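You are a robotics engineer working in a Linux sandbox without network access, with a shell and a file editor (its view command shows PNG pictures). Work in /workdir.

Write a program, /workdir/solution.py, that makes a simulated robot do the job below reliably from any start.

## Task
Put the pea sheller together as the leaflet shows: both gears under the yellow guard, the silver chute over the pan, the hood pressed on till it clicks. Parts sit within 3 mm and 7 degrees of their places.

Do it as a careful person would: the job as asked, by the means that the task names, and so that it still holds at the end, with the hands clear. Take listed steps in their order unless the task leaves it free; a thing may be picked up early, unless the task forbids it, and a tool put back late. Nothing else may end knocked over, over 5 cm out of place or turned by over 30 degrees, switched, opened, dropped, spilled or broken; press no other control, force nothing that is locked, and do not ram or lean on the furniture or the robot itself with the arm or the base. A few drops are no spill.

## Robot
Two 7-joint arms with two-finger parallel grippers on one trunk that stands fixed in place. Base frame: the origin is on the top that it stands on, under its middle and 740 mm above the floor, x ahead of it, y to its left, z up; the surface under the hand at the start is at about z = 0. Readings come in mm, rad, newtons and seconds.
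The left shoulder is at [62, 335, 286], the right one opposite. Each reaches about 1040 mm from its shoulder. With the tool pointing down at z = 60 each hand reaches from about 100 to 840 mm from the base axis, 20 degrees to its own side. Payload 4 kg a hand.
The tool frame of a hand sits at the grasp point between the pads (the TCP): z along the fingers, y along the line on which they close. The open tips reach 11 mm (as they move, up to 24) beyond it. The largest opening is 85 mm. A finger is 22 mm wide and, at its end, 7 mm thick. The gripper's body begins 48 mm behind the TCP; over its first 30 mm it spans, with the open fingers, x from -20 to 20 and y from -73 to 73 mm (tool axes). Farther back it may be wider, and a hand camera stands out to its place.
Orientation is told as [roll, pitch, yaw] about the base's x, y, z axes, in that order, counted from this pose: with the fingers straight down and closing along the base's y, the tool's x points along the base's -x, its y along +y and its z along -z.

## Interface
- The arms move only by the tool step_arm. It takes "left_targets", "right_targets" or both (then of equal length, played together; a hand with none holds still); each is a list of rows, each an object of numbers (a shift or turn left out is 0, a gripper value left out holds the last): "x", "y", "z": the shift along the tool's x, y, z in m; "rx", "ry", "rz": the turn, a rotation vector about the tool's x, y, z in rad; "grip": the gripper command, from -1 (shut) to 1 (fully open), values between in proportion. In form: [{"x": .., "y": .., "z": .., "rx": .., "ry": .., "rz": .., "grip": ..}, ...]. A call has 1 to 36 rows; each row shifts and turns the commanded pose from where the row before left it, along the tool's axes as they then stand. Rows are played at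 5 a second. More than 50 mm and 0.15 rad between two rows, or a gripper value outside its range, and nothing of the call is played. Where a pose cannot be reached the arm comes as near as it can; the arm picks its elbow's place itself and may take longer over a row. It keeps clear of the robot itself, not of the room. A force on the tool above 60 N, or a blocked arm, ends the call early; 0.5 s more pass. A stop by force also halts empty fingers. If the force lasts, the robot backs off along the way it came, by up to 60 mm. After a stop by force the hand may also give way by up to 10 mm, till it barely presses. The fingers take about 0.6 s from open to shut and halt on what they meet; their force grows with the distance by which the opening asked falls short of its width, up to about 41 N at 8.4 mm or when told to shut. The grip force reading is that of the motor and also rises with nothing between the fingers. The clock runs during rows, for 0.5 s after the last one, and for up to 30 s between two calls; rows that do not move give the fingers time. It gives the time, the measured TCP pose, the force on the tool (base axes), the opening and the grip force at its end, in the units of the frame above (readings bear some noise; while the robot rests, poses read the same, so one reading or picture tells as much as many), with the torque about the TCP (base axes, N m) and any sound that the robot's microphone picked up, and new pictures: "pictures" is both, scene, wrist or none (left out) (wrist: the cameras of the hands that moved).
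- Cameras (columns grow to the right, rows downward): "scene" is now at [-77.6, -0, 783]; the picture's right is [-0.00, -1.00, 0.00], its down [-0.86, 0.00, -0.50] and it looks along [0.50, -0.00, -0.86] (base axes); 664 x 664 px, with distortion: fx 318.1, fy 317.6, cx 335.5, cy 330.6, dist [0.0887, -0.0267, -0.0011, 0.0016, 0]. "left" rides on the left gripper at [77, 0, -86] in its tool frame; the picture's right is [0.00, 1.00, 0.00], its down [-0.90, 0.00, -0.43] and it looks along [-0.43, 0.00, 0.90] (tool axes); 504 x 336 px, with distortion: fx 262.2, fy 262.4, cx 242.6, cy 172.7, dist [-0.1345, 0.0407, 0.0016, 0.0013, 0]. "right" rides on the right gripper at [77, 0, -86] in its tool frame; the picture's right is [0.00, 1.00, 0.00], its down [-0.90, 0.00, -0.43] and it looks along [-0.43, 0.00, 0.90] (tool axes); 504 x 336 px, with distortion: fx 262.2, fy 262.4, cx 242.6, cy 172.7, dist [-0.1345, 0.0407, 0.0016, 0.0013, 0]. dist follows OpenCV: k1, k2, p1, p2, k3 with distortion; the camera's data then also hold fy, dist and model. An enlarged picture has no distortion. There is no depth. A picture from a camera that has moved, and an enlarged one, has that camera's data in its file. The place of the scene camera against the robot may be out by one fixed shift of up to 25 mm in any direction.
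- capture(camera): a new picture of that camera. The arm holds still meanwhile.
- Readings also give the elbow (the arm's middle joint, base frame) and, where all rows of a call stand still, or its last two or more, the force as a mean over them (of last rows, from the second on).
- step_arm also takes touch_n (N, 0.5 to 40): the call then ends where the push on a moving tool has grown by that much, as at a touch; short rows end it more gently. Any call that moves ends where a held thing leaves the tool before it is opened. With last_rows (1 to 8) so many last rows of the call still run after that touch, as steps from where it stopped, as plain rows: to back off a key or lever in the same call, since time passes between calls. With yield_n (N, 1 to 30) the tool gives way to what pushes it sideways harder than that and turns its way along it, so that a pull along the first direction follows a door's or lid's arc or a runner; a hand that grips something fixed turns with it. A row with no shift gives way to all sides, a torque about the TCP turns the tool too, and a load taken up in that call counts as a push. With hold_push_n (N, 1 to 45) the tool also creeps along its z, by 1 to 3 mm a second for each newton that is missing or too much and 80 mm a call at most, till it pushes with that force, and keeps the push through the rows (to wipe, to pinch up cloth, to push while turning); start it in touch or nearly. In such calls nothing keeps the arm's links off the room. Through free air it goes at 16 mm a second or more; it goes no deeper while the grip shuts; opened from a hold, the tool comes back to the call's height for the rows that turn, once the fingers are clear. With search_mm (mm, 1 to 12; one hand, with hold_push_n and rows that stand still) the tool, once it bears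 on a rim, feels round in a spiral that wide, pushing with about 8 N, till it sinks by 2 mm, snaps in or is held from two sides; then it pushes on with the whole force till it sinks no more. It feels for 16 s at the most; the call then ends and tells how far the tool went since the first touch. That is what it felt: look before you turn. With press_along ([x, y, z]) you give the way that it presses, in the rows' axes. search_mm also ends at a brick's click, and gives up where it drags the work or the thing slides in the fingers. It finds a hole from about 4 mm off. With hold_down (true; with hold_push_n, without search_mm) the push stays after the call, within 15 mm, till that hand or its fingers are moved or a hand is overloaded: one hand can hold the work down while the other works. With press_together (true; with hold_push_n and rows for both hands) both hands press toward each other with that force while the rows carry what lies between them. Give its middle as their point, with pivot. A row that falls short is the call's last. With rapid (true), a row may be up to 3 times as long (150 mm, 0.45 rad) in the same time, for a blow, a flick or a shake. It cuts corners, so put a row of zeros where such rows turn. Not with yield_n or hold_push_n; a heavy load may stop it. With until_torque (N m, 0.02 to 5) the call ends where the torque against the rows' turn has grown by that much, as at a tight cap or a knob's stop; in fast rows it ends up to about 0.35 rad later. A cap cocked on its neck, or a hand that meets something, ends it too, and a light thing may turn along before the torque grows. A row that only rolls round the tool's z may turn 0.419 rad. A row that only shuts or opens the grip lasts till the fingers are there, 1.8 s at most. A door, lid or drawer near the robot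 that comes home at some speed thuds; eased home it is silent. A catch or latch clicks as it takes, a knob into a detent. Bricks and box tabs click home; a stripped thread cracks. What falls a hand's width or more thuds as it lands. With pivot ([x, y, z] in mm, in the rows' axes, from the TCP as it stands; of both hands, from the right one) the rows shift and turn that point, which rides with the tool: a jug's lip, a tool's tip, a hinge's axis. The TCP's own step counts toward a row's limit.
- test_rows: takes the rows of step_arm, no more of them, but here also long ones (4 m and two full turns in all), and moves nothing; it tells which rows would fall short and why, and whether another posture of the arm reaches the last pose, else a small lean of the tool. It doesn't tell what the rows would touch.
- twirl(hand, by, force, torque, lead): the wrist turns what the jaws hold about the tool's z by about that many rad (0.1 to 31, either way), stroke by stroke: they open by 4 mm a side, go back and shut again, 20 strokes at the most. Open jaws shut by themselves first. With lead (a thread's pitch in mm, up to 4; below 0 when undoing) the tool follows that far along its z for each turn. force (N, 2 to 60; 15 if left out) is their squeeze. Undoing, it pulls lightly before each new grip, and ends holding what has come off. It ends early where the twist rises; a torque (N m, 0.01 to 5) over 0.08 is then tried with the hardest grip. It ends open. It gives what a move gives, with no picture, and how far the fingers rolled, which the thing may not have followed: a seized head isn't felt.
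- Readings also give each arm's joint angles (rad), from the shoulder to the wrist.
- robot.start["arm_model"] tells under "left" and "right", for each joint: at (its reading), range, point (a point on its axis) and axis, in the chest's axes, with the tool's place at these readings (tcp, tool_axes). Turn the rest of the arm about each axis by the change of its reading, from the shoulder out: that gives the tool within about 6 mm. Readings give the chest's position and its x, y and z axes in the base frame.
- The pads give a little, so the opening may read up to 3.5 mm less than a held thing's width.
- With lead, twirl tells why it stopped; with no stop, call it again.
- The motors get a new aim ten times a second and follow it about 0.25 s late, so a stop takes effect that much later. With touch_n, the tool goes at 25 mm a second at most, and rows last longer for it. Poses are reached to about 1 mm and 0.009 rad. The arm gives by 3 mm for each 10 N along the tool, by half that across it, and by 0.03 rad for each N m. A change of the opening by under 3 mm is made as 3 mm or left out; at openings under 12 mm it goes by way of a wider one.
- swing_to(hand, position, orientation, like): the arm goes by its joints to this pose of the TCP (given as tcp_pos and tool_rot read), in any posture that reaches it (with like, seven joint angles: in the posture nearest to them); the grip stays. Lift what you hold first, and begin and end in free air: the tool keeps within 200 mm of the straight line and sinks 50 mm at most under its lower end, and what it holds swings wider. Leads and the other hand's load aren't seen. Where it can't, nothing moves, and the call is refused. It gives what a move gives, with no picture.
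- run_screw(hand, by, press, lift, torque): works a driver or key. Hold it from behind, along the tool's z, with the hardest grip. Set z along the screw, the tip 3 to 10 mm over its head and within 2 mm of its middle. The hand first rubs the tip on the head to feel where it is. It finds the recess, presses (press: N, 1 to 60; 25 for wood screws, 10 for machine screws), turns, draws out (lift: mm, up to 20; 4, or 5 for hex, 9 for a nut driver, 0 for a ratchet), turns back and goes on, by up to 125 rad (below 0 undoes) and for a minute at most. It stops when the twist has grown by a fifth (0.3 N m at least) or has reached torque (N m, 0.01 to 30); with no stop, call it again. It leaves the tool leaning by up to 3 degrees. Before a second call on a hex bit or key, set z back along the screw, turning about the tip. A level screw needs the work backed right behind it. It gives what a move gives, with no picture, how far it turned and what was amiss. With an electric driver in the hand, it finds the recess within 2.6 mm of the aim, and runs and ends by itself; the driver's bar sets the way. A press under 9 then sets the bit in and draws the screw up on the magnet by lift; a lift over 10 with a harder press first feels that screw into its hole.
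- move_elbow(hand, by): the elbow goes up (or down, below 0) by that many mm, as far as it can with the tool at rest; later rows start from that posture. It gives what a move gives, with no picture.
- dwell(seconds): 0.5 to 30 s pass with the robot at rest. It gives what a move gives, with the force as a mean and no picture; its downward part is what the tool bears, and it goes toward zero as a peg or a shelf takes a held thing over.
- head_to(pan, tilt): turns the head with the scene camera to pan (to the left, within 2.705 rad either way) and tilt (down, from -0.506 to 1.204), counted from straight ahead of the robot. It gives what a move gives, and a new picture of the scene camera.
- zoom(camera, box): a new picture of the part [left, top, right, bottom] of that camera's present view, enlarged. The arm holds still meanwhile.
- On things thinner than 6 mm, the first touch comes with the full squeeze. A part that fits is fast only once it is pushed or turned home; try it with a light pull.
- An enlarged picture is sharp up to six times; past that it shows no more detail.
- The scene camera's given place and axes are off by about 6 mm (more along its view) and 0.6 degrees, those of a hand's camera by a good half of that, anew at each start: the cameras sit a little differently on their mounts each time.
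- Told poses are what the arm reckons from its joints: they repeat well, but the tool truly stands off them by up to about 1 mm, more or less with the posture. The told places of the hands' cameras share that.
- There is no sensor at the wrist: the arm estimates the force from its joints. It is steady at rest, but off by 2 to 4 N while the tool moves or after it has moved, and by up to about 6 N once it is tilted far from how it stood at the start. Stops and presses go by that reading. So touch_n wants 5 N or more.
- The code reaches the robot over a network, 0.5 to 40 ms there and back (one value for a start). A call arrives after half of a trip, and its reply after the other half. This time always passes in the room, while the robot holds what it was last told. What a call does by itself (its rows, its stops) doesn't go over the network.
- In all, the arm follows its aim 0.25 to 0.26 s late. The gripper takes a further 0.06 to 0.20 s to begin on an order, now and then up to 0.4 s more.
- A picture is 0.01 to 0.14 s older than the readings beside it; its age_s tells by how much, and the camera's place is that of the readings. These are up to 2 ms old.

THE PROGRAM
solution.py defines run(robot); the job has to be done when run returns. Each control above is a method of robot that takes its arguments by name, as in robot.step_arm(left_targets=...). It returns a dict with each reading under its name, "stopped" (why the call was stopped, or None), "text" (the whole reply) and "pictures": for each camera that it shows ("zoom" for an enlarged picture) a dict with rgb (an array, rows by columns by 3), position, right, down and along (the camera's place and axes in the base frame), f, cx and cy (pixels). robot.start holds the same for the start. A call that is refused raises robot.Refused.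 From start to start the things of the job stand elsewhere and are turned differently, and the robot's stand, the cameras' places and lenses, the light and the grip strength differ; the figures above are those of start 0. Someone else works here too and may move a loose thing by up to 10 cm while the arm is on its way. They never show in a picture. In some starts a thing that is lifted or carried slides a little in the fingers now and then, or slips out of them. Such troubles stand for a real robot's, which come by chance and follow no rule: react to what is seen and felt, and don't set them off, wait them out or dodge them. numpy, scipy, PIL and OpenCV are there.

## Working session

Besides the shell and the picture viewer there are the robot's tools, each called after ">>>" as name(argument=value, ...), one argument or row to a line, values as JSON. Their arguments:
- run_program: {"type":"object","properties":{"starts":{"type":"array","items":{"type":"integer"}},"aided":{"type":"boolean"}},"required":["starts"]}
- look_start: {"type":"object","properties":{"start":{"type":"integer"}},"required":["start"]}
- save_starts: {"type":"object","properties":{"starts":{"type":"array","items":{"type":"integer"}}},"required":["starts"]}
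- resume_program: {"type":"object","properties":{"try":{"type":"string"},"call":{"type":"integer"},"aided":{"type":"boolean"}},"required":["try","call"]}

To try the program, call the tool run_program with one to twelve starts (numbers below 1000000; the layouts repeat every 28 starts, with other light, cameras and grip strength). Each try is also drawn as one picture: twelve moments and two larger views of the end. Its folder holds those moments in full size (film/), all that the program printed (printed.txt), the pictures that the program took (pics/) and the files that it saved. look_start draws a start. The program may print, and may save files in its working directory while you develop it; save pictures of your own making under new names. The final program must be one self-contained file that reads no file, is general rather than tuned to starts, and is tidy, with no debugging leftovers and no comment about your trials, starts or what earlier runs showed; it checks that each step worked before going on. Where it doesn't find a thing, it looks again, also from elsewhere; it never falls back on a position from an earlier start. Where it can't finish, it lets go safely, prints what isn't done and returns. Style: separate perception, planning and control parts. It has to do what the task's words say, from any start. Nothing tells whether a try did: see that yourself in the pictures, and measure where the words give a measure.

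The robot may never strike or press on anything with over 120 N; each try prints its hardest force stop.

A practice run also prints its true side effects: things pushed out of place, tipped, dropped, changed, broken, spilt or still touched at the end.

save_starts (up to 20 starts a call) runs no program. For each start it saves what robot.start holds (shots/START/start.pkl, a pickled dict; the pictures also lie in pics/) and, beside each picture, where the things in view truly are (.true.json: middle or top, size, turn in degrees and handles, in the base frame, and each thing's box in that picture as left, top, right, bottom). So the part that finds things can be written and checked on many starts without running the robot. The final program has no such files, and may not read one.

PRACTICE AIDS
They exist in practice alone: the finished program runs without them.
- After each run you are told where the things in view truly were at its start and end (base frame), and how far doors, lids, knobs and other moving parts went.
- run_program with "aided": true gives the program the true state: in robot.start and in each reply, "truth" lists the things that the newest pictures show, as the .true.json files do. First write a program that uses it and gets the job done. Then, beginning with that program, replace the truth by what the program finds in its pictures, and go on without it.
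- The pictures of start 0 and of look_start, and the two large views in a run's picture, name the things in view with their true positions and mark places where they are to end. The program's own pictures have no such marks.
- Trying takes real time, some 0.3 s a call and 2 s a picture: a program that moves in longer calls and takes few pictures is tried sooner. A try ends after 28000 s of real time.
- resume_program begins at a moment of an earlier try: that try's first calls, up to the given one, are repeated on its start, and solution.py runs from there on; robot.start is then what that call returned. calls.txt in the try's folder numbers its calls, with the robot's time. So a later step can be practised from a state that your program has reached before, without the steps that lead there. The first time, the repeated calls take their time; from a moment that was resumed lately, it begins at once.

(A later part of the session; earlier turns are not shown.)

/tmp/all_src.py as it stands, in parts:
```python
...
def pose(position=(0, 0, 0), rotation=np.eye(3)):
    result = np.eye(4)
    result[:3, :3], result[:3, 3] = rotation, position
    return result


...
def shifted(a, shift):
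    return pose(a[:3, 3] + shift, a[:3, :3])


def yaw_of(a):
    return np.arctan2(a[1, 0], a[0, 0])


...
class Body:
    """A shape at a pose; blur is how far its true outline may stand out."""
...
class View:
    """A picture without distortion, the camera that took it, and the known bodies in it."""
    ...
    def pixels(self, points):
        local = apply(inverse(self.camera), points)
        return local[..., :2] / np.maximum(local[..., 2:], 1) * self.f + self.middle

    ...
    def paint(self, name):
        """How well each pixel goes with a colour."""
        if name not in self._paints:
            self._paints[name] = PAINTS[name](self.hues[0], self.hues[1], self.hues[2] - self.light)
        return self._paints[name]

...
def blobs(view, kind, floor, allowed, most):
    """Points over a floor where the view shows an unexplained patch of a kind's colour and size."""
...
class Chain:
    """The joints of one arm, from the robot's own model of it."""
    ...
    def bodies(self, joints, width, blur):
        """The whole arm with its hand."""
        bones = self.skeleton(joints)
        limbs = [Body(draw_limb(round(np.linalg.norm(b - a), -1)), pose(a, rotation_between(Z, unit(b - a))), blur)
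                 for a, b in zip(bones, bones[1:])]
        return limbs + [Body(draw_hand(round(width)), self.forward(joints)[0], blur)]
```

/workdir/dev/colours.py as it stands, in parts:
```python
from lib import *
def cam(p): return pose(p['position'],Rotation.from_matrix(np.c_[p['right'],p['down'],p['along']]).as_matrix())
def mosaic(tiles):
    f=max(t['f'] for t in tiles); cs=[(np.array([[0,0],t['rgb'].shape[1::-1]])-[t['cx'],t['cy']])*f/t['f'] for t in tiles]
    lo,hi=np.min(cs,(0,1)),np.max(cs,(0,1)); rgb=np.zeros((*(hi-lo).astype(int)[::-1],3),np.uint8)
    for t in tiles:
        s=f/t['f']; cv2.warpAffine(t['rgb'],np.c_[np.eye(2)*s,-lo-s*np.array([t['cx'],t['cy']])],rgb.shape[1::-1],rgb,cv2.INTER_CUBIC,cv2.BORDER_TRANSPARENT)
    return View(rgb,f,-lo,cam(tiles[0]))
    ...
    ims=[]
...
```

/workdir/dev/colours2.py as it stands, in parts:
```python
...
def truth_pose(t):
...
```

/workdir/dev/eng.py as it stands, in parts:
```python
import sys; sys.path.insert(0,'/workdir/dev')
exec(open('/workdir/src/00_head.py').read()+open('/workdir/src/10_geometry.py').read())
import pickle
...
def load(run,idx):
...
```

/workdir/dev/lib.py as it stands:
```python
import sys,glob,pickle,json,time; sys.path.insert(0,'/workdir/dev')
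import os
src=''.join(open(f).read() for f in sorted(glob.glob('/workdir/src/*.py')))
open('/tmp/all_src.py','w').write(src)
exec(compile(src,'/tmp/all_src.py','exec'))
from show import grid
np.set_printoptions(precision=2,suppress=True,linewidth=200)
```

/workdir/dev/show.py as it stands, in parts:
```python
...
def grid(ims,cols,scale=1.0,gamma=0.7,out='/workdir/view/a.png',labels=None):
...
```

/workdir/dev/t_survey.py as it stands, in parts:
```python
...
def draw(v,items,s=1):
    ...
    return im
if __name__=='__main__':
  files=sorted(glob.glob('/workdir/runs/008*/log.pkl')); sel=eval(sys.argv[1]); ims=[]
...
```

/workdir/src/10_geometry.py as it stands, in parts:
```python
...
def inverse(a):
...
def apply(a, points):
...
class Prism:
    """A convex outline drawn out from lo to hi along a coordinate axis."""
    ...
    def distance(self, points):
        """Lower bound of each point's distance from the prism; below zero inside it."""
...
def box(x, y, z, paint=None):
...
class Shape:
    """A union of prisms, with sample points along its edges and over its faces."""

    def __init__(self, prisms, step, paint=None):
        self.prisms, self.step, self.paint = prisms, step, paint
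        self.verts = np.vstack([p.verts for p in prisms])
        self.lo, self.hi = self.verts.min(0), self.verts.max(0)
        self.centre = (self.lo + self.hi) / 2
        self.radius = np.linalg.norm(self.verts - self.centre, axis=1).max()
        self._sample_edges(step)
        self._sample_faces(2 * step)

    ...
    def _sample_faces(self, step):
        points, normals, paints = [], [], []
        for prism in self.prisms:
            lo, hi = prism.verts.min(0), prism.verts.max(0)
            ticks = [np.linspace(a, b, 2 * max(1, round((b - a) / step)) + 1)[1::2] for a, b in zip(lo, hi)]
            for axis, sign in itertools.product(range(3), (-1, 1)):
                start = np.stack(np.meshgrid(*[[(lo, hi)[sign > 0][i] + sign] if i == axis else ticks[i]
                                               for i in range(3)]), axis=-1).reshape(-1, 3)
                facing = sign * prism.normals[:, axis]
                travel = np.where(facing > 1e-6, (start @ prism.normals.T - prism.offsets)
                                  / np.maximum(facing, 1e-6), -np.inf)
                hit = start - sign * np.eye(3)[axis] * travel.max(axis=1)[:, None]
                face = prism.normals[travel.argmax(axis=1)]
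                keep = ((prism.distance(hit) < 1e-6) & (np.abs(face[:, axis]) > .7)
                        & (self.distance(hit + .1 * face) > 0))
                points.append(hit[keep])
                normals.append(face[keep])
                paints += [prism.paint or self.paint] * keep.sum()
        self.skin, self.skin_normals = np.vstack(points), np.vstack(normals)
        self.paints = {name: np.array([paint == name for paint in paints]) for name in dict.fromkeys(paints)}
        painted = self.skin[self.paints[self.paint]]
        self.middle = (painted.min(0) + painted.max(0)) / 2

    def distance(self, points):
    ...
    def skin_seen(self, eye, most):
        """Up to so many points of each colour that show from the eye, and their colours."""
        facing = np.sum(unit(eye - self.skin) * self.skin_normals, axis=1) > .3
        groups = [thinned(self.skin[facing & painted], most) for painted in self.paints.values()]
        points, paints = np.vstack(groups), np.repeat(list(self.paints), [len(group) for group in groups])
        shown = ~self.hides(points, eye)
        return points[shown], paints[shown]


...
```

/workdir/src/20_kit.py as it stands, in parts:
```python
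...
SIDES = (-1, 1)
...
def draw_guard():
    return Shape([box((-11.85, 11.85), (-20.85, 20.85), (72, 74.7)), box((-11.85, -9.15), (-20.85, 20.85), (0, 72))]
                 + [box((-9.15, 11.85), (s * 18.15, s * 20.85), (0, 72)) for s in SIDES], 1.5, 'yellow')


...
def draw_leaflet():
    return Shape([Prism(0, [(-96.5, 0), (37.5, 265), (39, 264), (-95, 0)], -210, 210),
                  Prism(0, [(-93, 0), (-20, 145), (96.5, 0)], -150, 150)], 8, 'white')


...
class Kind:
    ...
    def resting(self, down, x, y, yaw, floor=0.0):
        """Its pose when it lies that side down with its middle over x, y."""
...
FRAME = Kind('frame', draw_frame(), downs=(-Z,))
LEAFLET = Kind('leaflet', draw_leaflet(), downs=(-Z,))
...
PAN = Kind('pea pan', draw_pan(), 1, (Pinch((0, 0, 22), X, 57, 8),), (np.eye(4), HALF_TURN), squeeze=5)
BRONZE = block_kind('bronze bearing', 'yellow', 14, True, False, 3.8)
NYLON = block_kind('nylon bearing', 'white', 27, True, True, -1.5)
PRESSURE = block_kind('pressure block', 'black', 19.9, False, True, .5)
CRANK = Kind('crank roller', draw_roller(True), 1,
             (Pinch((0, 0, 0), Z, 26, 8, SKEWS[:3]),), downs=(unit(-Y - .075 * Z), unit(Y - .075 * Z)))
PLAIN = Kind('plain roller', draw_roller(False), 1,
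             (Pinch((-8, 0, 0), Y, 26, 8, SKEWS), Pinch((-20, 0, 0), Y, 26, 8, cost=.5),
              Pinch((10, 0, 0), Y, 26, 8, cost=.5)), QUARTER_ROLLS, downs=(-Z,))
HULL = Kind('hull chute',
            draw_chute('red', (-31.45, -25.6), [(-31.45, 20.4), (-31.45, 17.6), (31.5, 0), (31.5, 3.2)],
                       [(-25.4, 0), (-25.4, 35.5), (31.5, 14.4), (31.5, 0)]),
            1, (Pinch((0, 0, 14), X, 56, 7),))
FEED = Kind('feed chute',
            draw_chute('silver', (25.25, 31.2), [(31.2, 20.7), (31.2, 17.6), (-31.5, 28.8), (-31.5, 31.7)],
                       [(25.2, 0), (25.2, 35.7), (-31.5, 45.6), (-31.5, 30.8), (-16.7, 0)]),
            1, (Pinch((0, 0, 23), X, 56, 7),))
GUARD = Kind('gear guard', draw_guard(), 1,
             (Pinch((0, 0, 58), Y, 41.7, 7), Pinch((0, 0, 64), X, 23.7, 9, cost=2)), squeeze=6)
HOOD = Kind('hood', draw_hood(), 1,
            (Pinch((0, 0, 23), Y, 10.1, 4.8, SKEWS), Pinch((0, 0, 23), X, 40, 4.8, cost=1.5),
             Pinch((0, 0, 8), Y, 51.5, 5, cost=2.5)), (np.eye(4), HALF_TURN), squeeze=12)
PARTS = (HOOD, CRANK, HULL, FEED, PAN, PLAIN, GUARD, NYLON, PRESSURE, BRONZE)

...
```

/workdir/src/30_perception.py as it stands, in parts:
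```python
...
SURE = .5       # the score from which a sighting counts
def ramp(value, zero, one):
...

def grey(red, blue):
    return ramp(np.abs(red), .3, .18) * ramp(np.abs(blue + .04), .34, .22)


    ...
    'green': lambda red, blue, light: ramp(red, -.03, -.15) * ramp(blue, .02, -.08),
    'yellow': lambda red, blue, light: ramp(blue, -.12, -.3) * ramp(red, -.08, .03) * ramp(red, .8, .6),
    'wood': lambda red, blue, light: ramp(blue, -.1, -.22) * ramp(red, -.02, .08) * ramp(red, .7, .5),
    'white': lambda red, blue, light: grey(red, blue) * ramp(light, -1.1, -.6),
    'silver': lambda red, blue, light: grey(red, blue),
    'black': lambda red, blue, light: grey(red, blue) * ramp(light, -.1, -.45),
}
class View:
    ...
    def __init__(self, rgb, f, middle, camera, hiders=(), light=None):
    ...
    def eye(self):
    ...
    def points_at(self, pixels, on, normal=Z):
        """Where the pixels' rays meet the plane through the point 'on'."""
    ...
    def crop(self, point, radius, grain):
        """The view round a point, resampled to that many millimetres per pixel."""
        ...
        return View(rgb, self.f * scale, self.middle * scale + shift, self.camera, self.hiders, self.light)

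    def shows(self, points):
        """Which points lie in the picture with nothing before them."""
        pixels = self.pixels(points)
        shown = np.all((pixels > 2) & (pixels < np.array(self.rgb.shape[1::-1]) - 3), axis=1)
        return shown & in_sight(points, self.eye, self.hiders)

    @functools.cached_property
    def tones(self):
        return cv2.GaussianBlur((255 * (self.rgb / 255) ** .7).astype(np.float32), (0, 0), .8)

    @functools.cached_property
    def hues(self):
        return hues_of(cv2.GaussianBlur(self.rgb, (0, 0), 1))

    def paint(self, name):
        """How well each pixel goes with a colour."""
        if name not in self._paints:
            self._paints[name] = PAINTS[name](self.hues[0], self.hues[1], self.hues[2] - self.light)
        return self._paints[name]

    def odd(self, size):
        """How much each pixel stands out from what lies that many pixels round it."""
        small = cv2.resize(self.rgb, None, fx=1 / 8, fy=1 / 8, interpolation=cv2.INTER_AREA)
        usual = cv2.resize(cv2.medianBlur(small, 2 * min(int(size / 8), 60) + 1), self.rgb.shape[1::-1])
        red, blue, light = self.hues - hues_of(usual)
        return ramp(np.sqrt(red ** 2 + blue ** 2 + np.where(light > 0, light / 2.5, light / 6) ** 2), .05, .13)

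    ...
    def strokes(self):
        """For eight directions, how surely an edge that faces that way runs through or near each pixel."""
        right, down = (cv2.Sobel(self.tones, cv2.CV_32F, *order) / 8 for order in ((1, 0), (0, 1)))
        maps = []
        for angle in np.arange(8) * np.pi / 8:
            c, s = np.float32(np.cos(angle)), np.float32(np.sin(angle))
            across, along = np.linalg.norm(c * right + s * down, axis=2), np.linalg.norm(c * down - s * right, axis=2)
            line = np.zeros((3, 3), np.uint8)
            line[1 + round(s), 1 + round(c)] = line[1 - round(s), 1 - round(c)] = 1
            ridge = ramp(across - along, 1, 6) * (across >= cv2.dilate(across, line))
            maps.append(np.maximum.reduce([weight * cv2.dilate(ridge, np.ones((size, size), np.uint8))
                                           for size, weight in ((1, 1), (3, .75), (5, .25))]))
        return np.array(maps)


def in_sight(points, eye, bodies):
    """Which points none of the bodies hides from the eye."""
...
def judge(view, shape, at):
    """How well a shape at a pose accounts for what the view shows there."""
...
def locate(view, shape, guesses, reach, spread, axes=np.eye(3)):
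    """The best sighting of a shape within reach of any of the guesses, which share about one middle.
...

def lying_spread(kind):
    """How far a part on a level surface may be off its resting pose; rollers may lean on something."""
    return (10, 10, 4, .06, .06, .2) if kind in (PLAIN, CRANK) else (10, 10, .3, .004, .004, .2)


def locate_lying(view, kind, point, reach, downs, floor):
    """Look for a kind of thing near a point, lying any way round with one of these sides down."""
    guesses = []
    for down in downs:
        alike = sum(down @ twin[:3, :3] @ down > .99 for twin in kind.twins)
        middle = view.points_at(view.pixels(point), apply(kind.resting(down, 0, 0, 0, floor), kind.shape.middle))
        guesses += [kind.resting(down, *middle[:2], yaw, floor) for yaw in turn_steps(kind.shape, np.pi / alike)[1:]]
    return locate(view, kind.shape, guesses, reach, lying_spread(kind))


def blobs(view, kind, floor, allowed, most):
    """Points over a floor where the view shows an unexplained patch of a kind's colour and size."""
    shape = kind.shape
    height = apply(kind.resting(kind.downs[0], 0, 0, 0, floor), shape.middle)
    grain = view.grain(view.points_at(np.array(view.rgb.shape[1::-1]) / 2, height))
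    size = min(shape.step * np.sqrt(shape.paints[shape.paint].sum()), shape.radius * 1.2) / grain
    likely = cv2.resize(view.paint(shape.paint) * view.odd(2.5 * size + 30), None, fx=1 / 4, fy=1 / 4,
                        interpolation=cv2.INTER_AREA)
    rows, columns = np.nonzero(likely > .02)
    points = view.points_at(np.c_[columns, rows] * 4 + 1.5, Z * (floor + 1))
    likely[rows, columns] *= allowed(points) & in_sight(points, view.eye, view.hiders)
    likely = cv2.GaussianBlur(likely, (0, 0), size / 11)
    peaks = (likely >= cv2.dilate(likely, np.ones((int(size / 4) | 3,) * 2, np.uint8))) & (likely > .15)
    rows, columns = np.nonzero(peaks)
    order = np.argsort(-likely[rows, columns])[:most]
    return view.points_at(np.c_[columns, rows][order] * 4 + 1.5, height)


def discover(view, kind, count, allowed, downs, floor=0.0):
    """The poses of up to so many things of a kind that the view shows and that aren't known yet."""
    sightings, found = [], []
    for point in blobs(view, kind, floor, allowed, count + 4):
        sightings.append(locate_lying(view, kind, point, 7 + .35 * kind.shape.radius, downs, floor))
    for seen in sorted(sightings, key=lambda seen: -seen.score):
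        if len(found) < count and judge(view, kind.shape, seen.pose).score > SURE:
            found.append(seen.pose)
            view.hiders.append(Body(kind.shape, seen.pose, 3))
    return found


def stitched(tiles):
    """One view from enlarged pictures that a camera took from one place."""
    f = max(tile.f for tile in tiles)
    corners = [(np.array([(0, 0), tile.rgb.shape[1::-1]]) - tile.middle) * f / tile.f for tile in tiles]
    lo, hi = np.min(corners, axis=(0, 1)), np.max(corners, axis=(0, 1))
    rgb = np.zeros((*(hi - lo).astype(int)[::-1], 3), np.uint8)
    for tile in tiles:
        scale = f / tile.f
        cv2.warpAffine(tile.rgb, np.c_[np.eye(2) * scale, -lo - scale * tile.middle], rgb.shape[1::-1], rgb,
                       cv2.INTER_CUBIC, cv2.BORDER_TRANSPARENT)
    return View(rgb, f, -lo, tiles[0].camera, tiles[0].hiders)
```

```bash
cd /workdir/dev && cat > t_blob.py <<'E'
from t_survey import *
files=sorted(glob.glob('/workdir/runs/008*/log.pkl')); ims=[]
for i in eval(sys.argv[1]):
    d=pickle.load(open(files[i],'rb')); v=mosaic(d['pics'][1:]); st=d['start']; chest=pose(st['chest position'],np.array(st['chest axes']).T)
    ch={h:Chain(st['arm_model'][h],chest) for h in HANDS}
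    v.hiders=[Body(HEAD_POST,np.eye(4),5)]+[b for h in HANDS for b in ch[h].bodies(np.array(d['parked'][h+'_joint angles']),85,10)]
    allowed=lambda p:(np.min([np.linalg.norm(p[:,:2]-c.shoulder[:2],axis=1) for c in ch.values()],0)<1060)&(p[:,0]>-80)
    im=draw(v,[(b.shape,b.pose,'') for b in v.hiders])
    for k,c in((NYLON,(255,255,0)),(PRESSURE,(255,0,0)),(PAN,(0,255,0))):
        for p in blobs(v,k,0,allowed,8): cv2.circle(im,tuple(v.pixels(p).astype(int).tolist()),22,c,2)
    ims+=[im,np.dstack([v.paint('white')*v.odd(90)*255,v.paint('black')*v.odd(90)*255,v.odd(250)*255]).astype(np.uint8)]
grid(ims,2,.5,gamma=1)
E
python t_blob.py "[3,9]"
```

```text
(no output)
```

View /workdir/view/a.png

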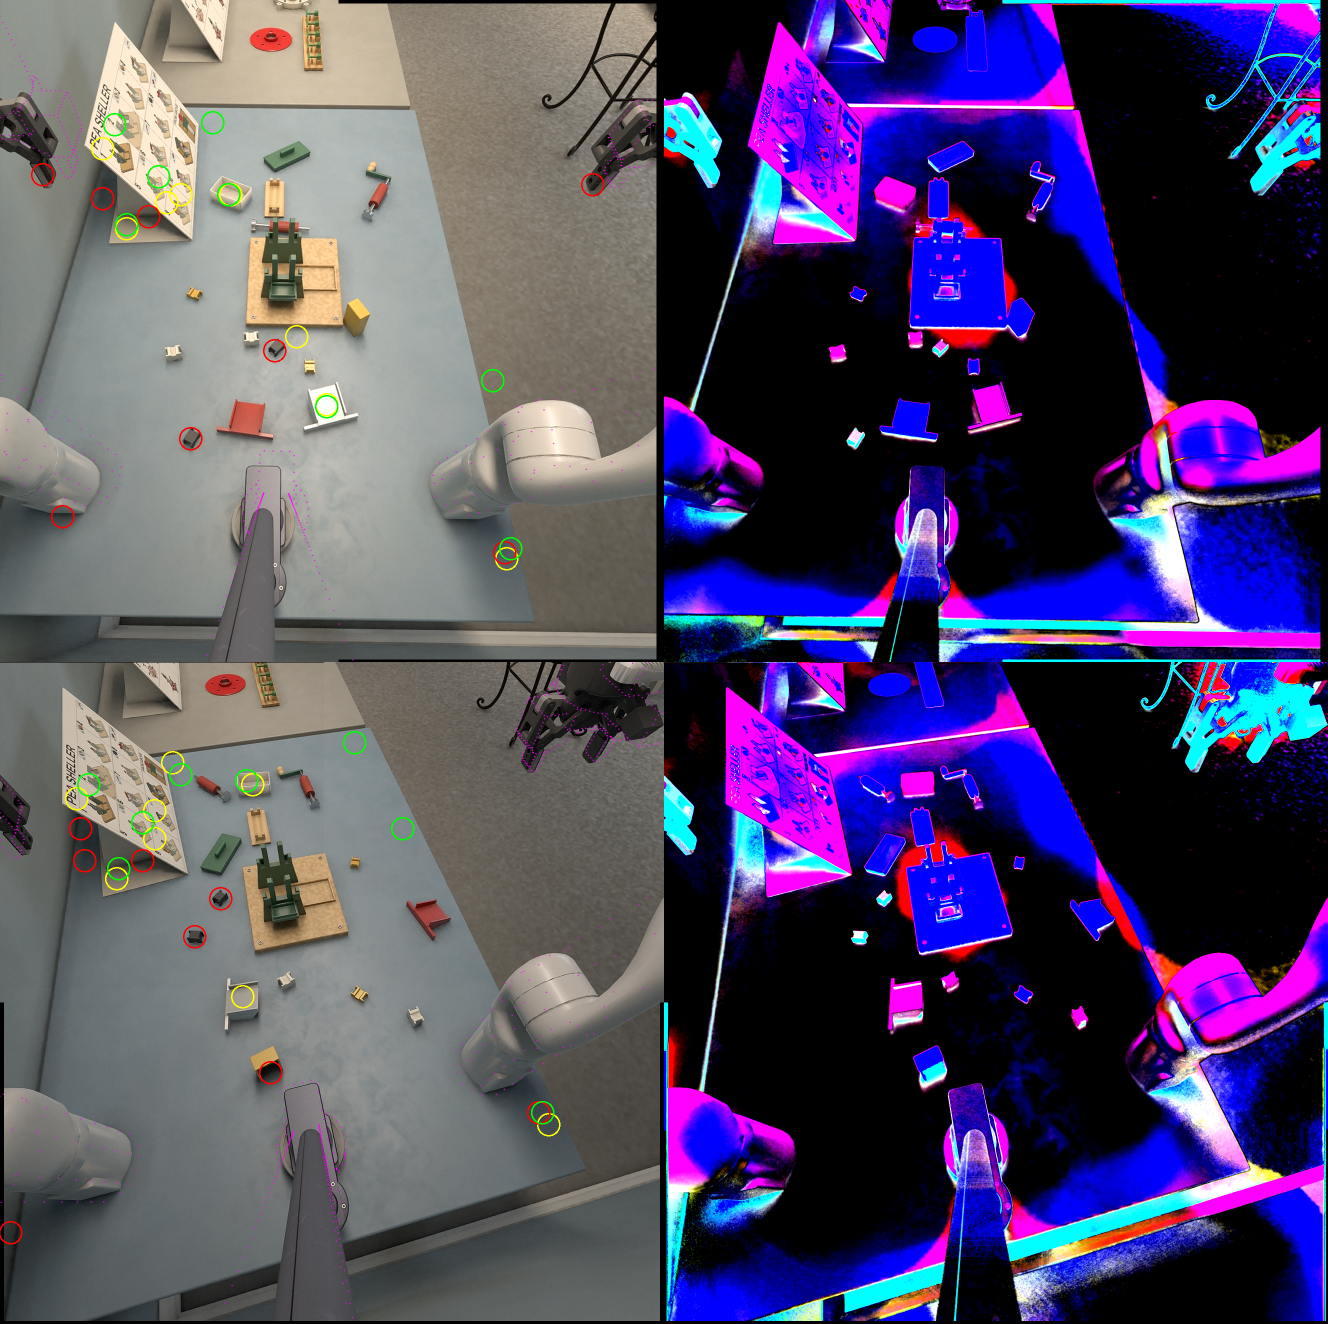

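```bash
cd /workdir && python - <<'E'
s=open('src/30_perception.py').read()
a=s.index('    def odd(self'); b=s.index('    @functools.cached_property\n    def strokes')
s=s[:a]+'''    @functools.cached_property
    def slopes(self):
        return [cv2.Sobel(self.tones, cv2.CV_32F, *order) / 8 for order in ((1, 0), (0, 1))]

    @functools.cached_property
    def texture(self):
        """The products xx, yy and xy of the sharp edges' unit normals, at a quarter of the size."""
        right, down = self.slopes
        products = np.stack([np.sum(a * b, axis=2) for a, b in ((right, right), (down, down), (right, down))], axis=2)
        power = products[..., :1] + products[..., 1:2] + 1e-6
        return quartered(products / power * ramp(np.sqrt(power), 5, 14))

'''+s[b:]
s=s.replace("        right, down = (cv2.Sobel(self.tones, cv2.CV_32F, *order) / 8 for order in ((1, 0), (0, 1)))\n        maps","        right, down = self.slopes\n        maps")
s=s.replace('''def grey(''','''def quartered(image):
    return cv2.resize(image, None, fx=1 / 4, fy=1 / 4, interpolation=cv2.INTER_AREA)


def grey(''')
a=s.index('def blobs('); b=s.index('def stitched(')
s=s[:a]+'''def blobs(view, kind, floor, allowed, most):
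    """Points over a floor where the view shows unexplained corners in a kind's colour, the likeliest first."""
    shape = kind.shape
    height = apply(kind.resting(kind.downs[0], 0, 0, 0, floor), shape.middle)
    grain = view.grain(view.points_at(np.array(view.rgb.shape[1::-1]) / 2, height))
    size = min(shape.step * np.sqrt(shape.paints[shape.paint].sum()), 1.2 * shape.radius) / grain / 4
    colour, texture = quartered(view.paint(shape.paint)), view.texture
    rows, columns = np.nonzero(cv2.dilate(texture.sum(axis=2), np.ones((9, 9), np.uint8)) > .05)
    points = view.points_at(np.c_[columns, rows] * 4 + 1.5, Z * (floor + 1))
    free = np.zeros_like(colour)
    free[rows, columns] = allowed(points) & in_sight(points, view.eye, view.hiders)
    xx, yy, xy = np.moveaxis(cv2.GaussianBlur(texture * free[..., None], (0, 0), size / 2), -1, 0)
    corners = np.maximum(xx + yy - np.hypot(xx - yy, 2 * xy), 0)
    likely = np.sqrt(corners * size) * cv2.GaussianBlur(colour * free, (0, 0), size / 2.5)
    peaks = (likely >= cv2.dilate(likely, np.ones((int(size) | 3,) * 2, np.uint8))) & (likely > .12)
    rows, columns = np.nonzero(peaks)
    order = np.argsort(-likely[rows, columns])[:most]
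    return view.points_at(np.c_[columns, rows][order] * 4 + 1.5, height)


def discover(view, kind, count, allowed, downs, floor=0.0):
    """The poses of up to so many things of a kind that the view shows and that aren't known yet."""
    sightings, found = [], []
    for point in blobs(view, kind, floor, allowed, count + 5):
        sightings.append(locate_lying(view, kind, point, 7 + .35 * kind.shape.radius, downs, floor))
        if sum(seen.score > SURE + .15 for seen in sightings) == count:
            break
    for seen in sorted(sightings, key=lambda seen: -seen.score):
        if len(found) < count and judge(view, kind.shape, seen.pose).score > SURE:
            found.append(seen.pose)
            view.hiders.append(Body(kind.shape, seen.pose, 3))
    return found


'''+s[b:]
s=s.replace("    'black': lambda","    'shade': lambda red, blue, light: np.ones_like(light),\n    'black': lambda")
s=s.replace("* ramp(red, .8, .6),","* ramp(red, .8, .6)\n    * ramp(light, -1.5, -1),")
open('src/30_perception.py','w').write(s)
s=open('src/10_geometry.py').read()
s=s.replace('''    def __init__(self, prisms, step, paint=None):
        self.prisms, self.step, self.paint = prisms, step, paint''','''    def __init__(self, prisms, step, paint=None, shade=None):
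        self.prisms, self.step, self.paint, self.shade = prisms, step, paint, shade''')
s=s.replace('''        self.paints = {name: np.array([paint == name for paint in paints]) for name in dict.fromkeys(paints)}
''','''        if self.shade:
            paints = ['shade' if dark else paint for dark, paint in zip(self.shade.distance(self.skin) < 0, paints)]
        self.paints = {name: np.array([paint == name for paint in paints]) for name in dict.fromkeys(paints)}
''').replace("self.skin_normals, axis=1) > .3","self.skin_normals, axis=1) > .2")
s=s.replace('"""A union of prisms, with sample points along its edges and over its faces."""','"""A union of prisms, with sample points along its edges and over its faces.\n    It has the colour \'paint\' where its prisms have none of their own, and no telling colour within \'shade\'."""')
open('src/10_geometry.py','w').write(s)
s=open('src/20_kit.py').read()
s=s.replace("(0, 72)) for s in SIDES], 1.5, 'yellow')","(0, 72)) for s in SIDES],\n                 1.5, 'yellow', shade=box((-10, 11), (-19, 19), (-1, 73)))")
s=s.replace('''Prism(0, [(-93, 0), (-20, 145), (96.5, 0)], -150, 150)], 8, 'white')''','''box((-210, 210), (-95, 96.5), (0, 1.5)),
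                  Prism(0, [(96.5, 1.5), (95, 1.5), (10, 204), (11, 205)], -210, 210)], 8, 'white')''')
s=s.replace("PARTS = (HOOD, CRANK, HULL, FEED, PAN, PLAIN, GUARD, NYLON, PRESSURE, BRONZE)","PARTS = (HOOD, CRANK, HULL, PLAIN, GUARD, BRONZE, PAN, FEED, NYLON, PRESSURE)")
open('src/20_kit.py','w').write(s)
E
cd dev && cat > t_leaf.py <<'E'
from t_survey import *
files=sorted(glob.glob('/workdir/runs/008*/log.pkl')); ims=[]
for i in (0,2,6,10):
    d=pickle.load(open(files[i],'rb')); v=mosaic(d['pics'][1:]); T=truth_pose([t for t in d['truth'] if t['name']=='leaflet'][0])
    r=locate(v,LEAFLET.shape,[T],50,(10,10,.3,.004,.004,.02)); print(r.score,(inverse(T)@r.pose)[:3,3])
    c=v.crop(apply(r.pose,LEAFLET.shape.centre),330,1.4); ims.append(draw(c,[(LEAFLET.shape,r.pose,'')]))
grid(ims,4,1,gamma=1)
E
python t_leaf.py
```

```text
0.32689138069610985 [-7.1  24.93 -0.08]
0.4751467825903311 [-20.46  26.82   0.11]
0.6250846702365345 [-20.44 -12.77   1.27]
0.47962137373478103 [-6.56 -5.01  0.14]
```

View /workdir/view/a.png

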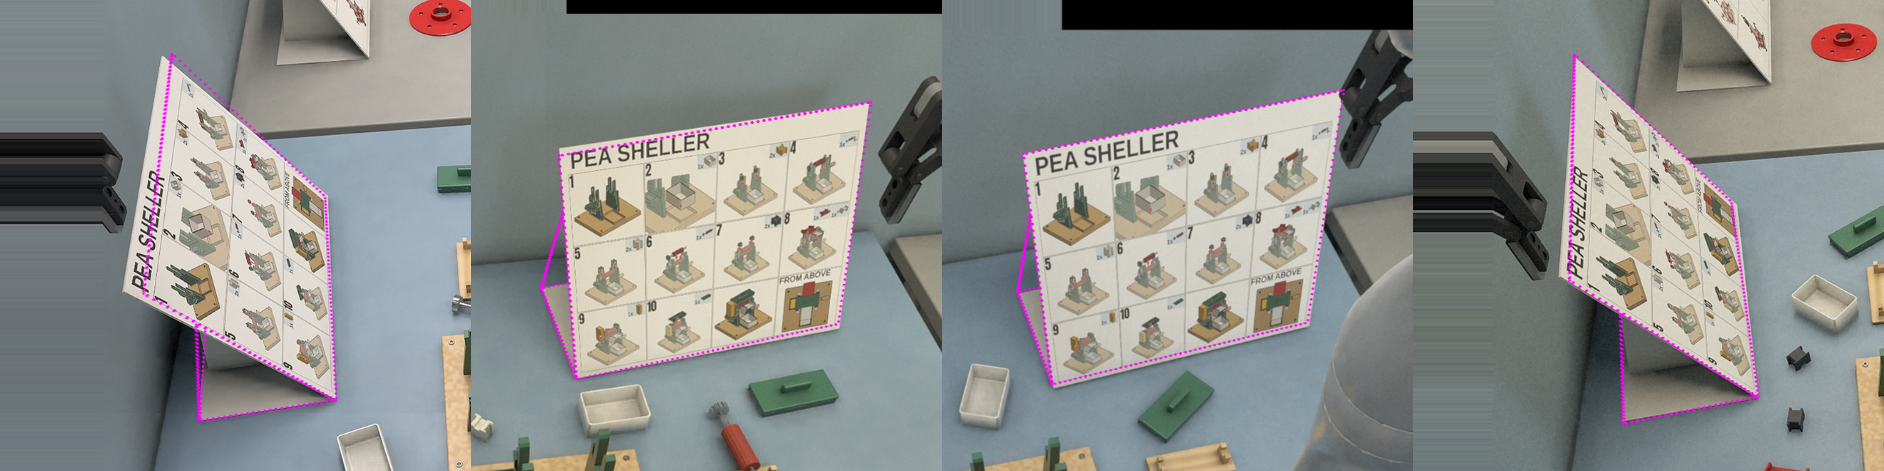

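```bash
cd /workdir && python - <<'E'
s=open('src/20_kit.py').read()
s=s.replace('''Prism(0, [(96.5, 1.5), (95, 1.5), (10, 204), (11, 205)], -210, 210)], 8, 'white')''','''Prism(0, [(96.5, 1.5), (-20, 1.5), (-20, 145), (11, 205)], -70, 70)], 8, 'white')''')
open('src/20_kit.py','w').write(s)
s=open('src/30_perception.py').read()
a=s.index('def lying_spread'); b=s.index('def locate_lying')
s=s[:a]+'''def lying_spread(kind):
    """How far a thing may be off its resting pose: rollers may lean on something, and the frame and the
    leaflet are first seen by a camera whose height is still in doubt."""
    if kind in (FRAME, LEAFLET):
        return 15, 15, 15, .01, .01, .2
    return (10, 10, 4, .06, .06, .2) if kind in (PLAIN, CRANK) else (10, 10, .5, .005, .005, .2)


'''+s[b:]
open('src/30_perception.py','w').write(s)
s=open('dev/t_survey.py').read()
s=s.replace("        s=sorted(","""        if k is FRAME and fs:
            e=np.array(ERR[f[-10:-8]]+(0,)); p=fs[0][:3,3]; e=e+(v.eye-p)*p[2]/(v.eye[2]-p[2])*[1,1,0]*-1*-1+[0,0,p[2]]
            v.camera=shifted(v.camera,-e); v.hiders[-1].pose=shifted(fs[0],-e)
        s=sorted(""").replace("if __name__","ERR={'29':(-7.3,15.5),'32':(-9.4,2),'35':(16.3,21.3),'37':(-19.6,23.7),'40':(-7.5,-2.5),'44':(-5.8,2),'48':(-21.4,18.7),'49':(19.6,1.6),'51':(-2.4,-12.2),'52':(-5.7,-3),'58':(-7,-11),'66':(4,1.9)}\nif __name__").replace(">38 or",">15 or")
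open('dev/t_survey.py','w').write(s)
E
cd dev; cat > both.sh <<'E'
(OMP_NUM_THREADS=1 OPENBLAS_NUM_THREADS=1 python t_survey.py "range(0,6)" > /tmp/a.txt 2>&1 &  OMP_NUM_THREADS=1 OPENBLAS_NUM_THREADS=1 python t_survey.py "range(6,12)" > /tmp/b.txt 2>&1; wait); cat /tmp/a.txt /tmp/b.txt
E
sh both.sh
```

```text
29 32s frame 78|0, leafl 46|0 MISS, rolle 59|32, hood 77|0, crank 65|19, hull  83|0, plain 57|11, gear  90|31, bronz 82 79|45, pea p 61|42, feed  79|39, nylon 65 58|52WRONG 686 0.23, press 75 73|51
32 30s frame 76|0, leafl 40|29 MISS, rolle 77|38, hood 59|0, crank 63|7, hull  72|0, plain 74|0, gear  95|38, bronz 75 68|53, pea p 59|43, feed  74|44, nylon 64 55|50WRONG 889 1.49, press 70 67|0
35 21s frame 75|0, leafl 74|0, rolle 76|0, hood 71|0, crank 76|0WRONG 2 3.01, hull  80|0, plain 76|0, gear  98|0, bronz 77 72|0, pea p 64|39, feed  67|0, nylon 73 64|44, press 74 70|0
37 26s frame 63|0, leafl 37|0 MISS, rolle 75|42, hood 70|0, crank 73|0, hull  85|0, plain 76|0, gear  89|40, bronz 73 70|60, pea p 40|38 MISS, feed  75|40, nylon 72 68|60, press 73 68|0
40 21s frame 75|0, leafl 65|0, rolle 72|30, hood 70|0, crank 65|0, hull  77|0, plain 76|0, gear  98|0, bronz 74 73|0, pea p 58|47, feed  66|0, nylon 74 69|0, press 73 68|0
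44 24s frame 77|0, leafl 36|0 MISS, rolle 80|37, hood 61|0, crank 73|0, hull  84|0, plain 78|0, gear  76|42, bronz 78 77|55, pea p 61|46, feed  58|41, nylon 67 60|51WRONG 749 0.76, press 70 70|0
48 25s frame 80|0, leafl 91|0, rolle 68|0, hood 71|0, crank 72|0, hull  75|0, plain 84|0, gear  95|0, bronz 87 78|0, pea p 65|33, feed  77|0, nylon 79 75|0, press 69 48|28 MISS
49 19s frame 78|0, leafl 74|0, rolle 77|0, hood 73|0, crank 58|3, hull  76|0, plain 71|0, gear  94|0, bronz 71 63|0, pea p 63|36, feed  70|0, nylon 74 73|0, press 83 72|0
51 26s frame 79|0, leafl 44|27 MISS, rolle 75|39, hood 62|0, crank 71|19, hull  89|0, plain 74|0, gear  93|29, bronz 80 76|44, pea p 58|45, feed  80|45, nylon 71 61|55WRONG 646 1.19, press 79 76|0
52 23s frame 79|0, leafl 44|0 MISS, rolle 70|39, hood 72|0, crank 62|1, hull  77|0, plain 80|0, gear  83|44, bronz 79 65|57, pea p 66|42, feed  86|43, nylon 73 66|56, press 74 71|0
58 17s frame 78|0, leafl 54|28, rolle 74|0, hood 70|0, crank 69|0, hull  84|0, plain 69|0, gear  85|0, bronz 82 77|0, pea p 58|48, feed  77|0, nylon 73 72|0, press 74 74|0
66 19s frame 77|0, leafl 63|0, rolle 75|0, hood 71|0, crank 70|0, hull  86|0, plain 69|0, gear  94|0, bronz 74 72|0, pea p 63|35, feed  76|0, nylon 69 65|0, press 72 72|0
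```

```bash
cd /workdir/dev && cat > t_leaf.py <<'E'
from t_survey import *
files=sorted(glob.glob('/workdir/runs/008*/log.pkl')); ims=[]
for i in range(12):
    d=pickle.load(open(files[i],'rb')); v0=mosaic(d['pics'][1:]); st=d['start']; chest=pose(st['chest position'],np.array(st['chest axes']).T)
    ch={h:Chain(st['arm_model'][h],chest) for h in HANDS}
    H=[Body(HEAD_POST,np.eye(4),5)]+[b for h in HANDS for b in ch[h].bodies(np.array(d['parked'][h+'_joint angles']),85,10)]
    allowed=lambda p:(np.min([np.linalg.norm(p[:,:2]-c.shoulder[:2],axis=1) for c in ch.values()],0)<1060)&(p[:,0]>-80)
    v0.hiders=list(H); discover(v0,FRAME,1,allowed,FRAME.downs); out=[]
    for name,f in(('close',lambda a:cv2.morphologyEx(cv2.blur(a,(3,3)),cv2.MORPH_CLOSE,np.ones((35,35),np.uint8))),('med',lambda a:cv2.medianBlur(a,31))):
        v=View(f(v0.rgb),v0.f,v0.middle,v0.camera,v0.hiders)
        rs=[locate_lying(v,LEAFLET,p,100,LEAFLET.downs,0) for p in blobs(v0,LEAFLET,0,allowed,2)]
        out.append([(round(r.score,2),r.pose[:3,3].round().tolist(),round(np.degrees(yaw_of(r.pose)))) for r in rs])
        if name=='close' and i in(0,1,3,5): r=max(rs,key=lambda r:r.score); c=v.crop(apply(r.pose,LEAFLET.shape.centre),330,1.4); ims.append(draw(c,[(LEAFLET.shape,r.pose,'')]))
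    print(i,str(out).replace('np.float64',''))
grid(ims,4,1,gamma=1)
E
python t_leaf.py
```

```text
0 [[((0.66), [602.0, 330.0, 10.0], 5)], [((0.42), [606.0, 333.0, 7.0], 5)]]
1 [[((0.71), [728.0, 286.0, 10.0], -6), ((0.19), [592.0, -299.0, 31.0], 0)], [((0.33), [750.0, 289.0, 6.0], -4), ((0.2), [494.0, -310.0, 11.0], 0)]]
2 [[((0.72), [675.0, -375.0, -0.0], -83)], [((0.53), [673.0, -374.0, 1.0], -82)]]
3 [[((0.71), [783.0, 317.0, 1.0], 4), ((0.14), [538.0, -266.0, 46.0], 0)], [((0.29), [777.0, 321.0, -0.0], 6), ((0.14), [499.0, -262.0, 56.0], 0)]]
4 [[((0.7), [752.0, 305.0, 4.0], 4)], [((0.51), [753.0, 306.0, 3.0], 4)]]
5 [[((0.72), [784.0, 283.0, 5.0], 0)], [((0.47), [786.0, 285.0, 4.0], 1)]]
6 [[((0.73), [544.0, -363.0, 4.0], -86)], [((0.6), [547.0, -363.0, 4.0], -86)]]
7 [[((0.67), [727.0, 318.0, -1.0], -4)], [((0.28), [735.0, 320.0, -0.0], -2)]]
8 [[((0.72), [821.0, 255.0, -7.0], -8), ((0.26), [528.0, -350.0, -43.0], 0)], [((0.36), [821.0, 257.0, -5.0], -7), ((0.24), [500.0, -348.0, -39.0], 0)]]
9 [[((0.36), [667.0, 42.0, 2.0], -91)], [((0.16), [761.0, 231.0, -34.0], 10)]]
10 [[((0.71), [701.0, 292.0, 2.0], 5), ((0.21), [377.0, -629.0, 6.0], -90)], [((0.5), [703.0, 294.0, 1.0], 6), (0.0, [457.0, -765.0, 0.0], -176)]]
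11 [[((0.7), [693.0, 295.0, 1.0], -1)], [((0.5), [695.0, 297.0, -1.0], 0)]]
```

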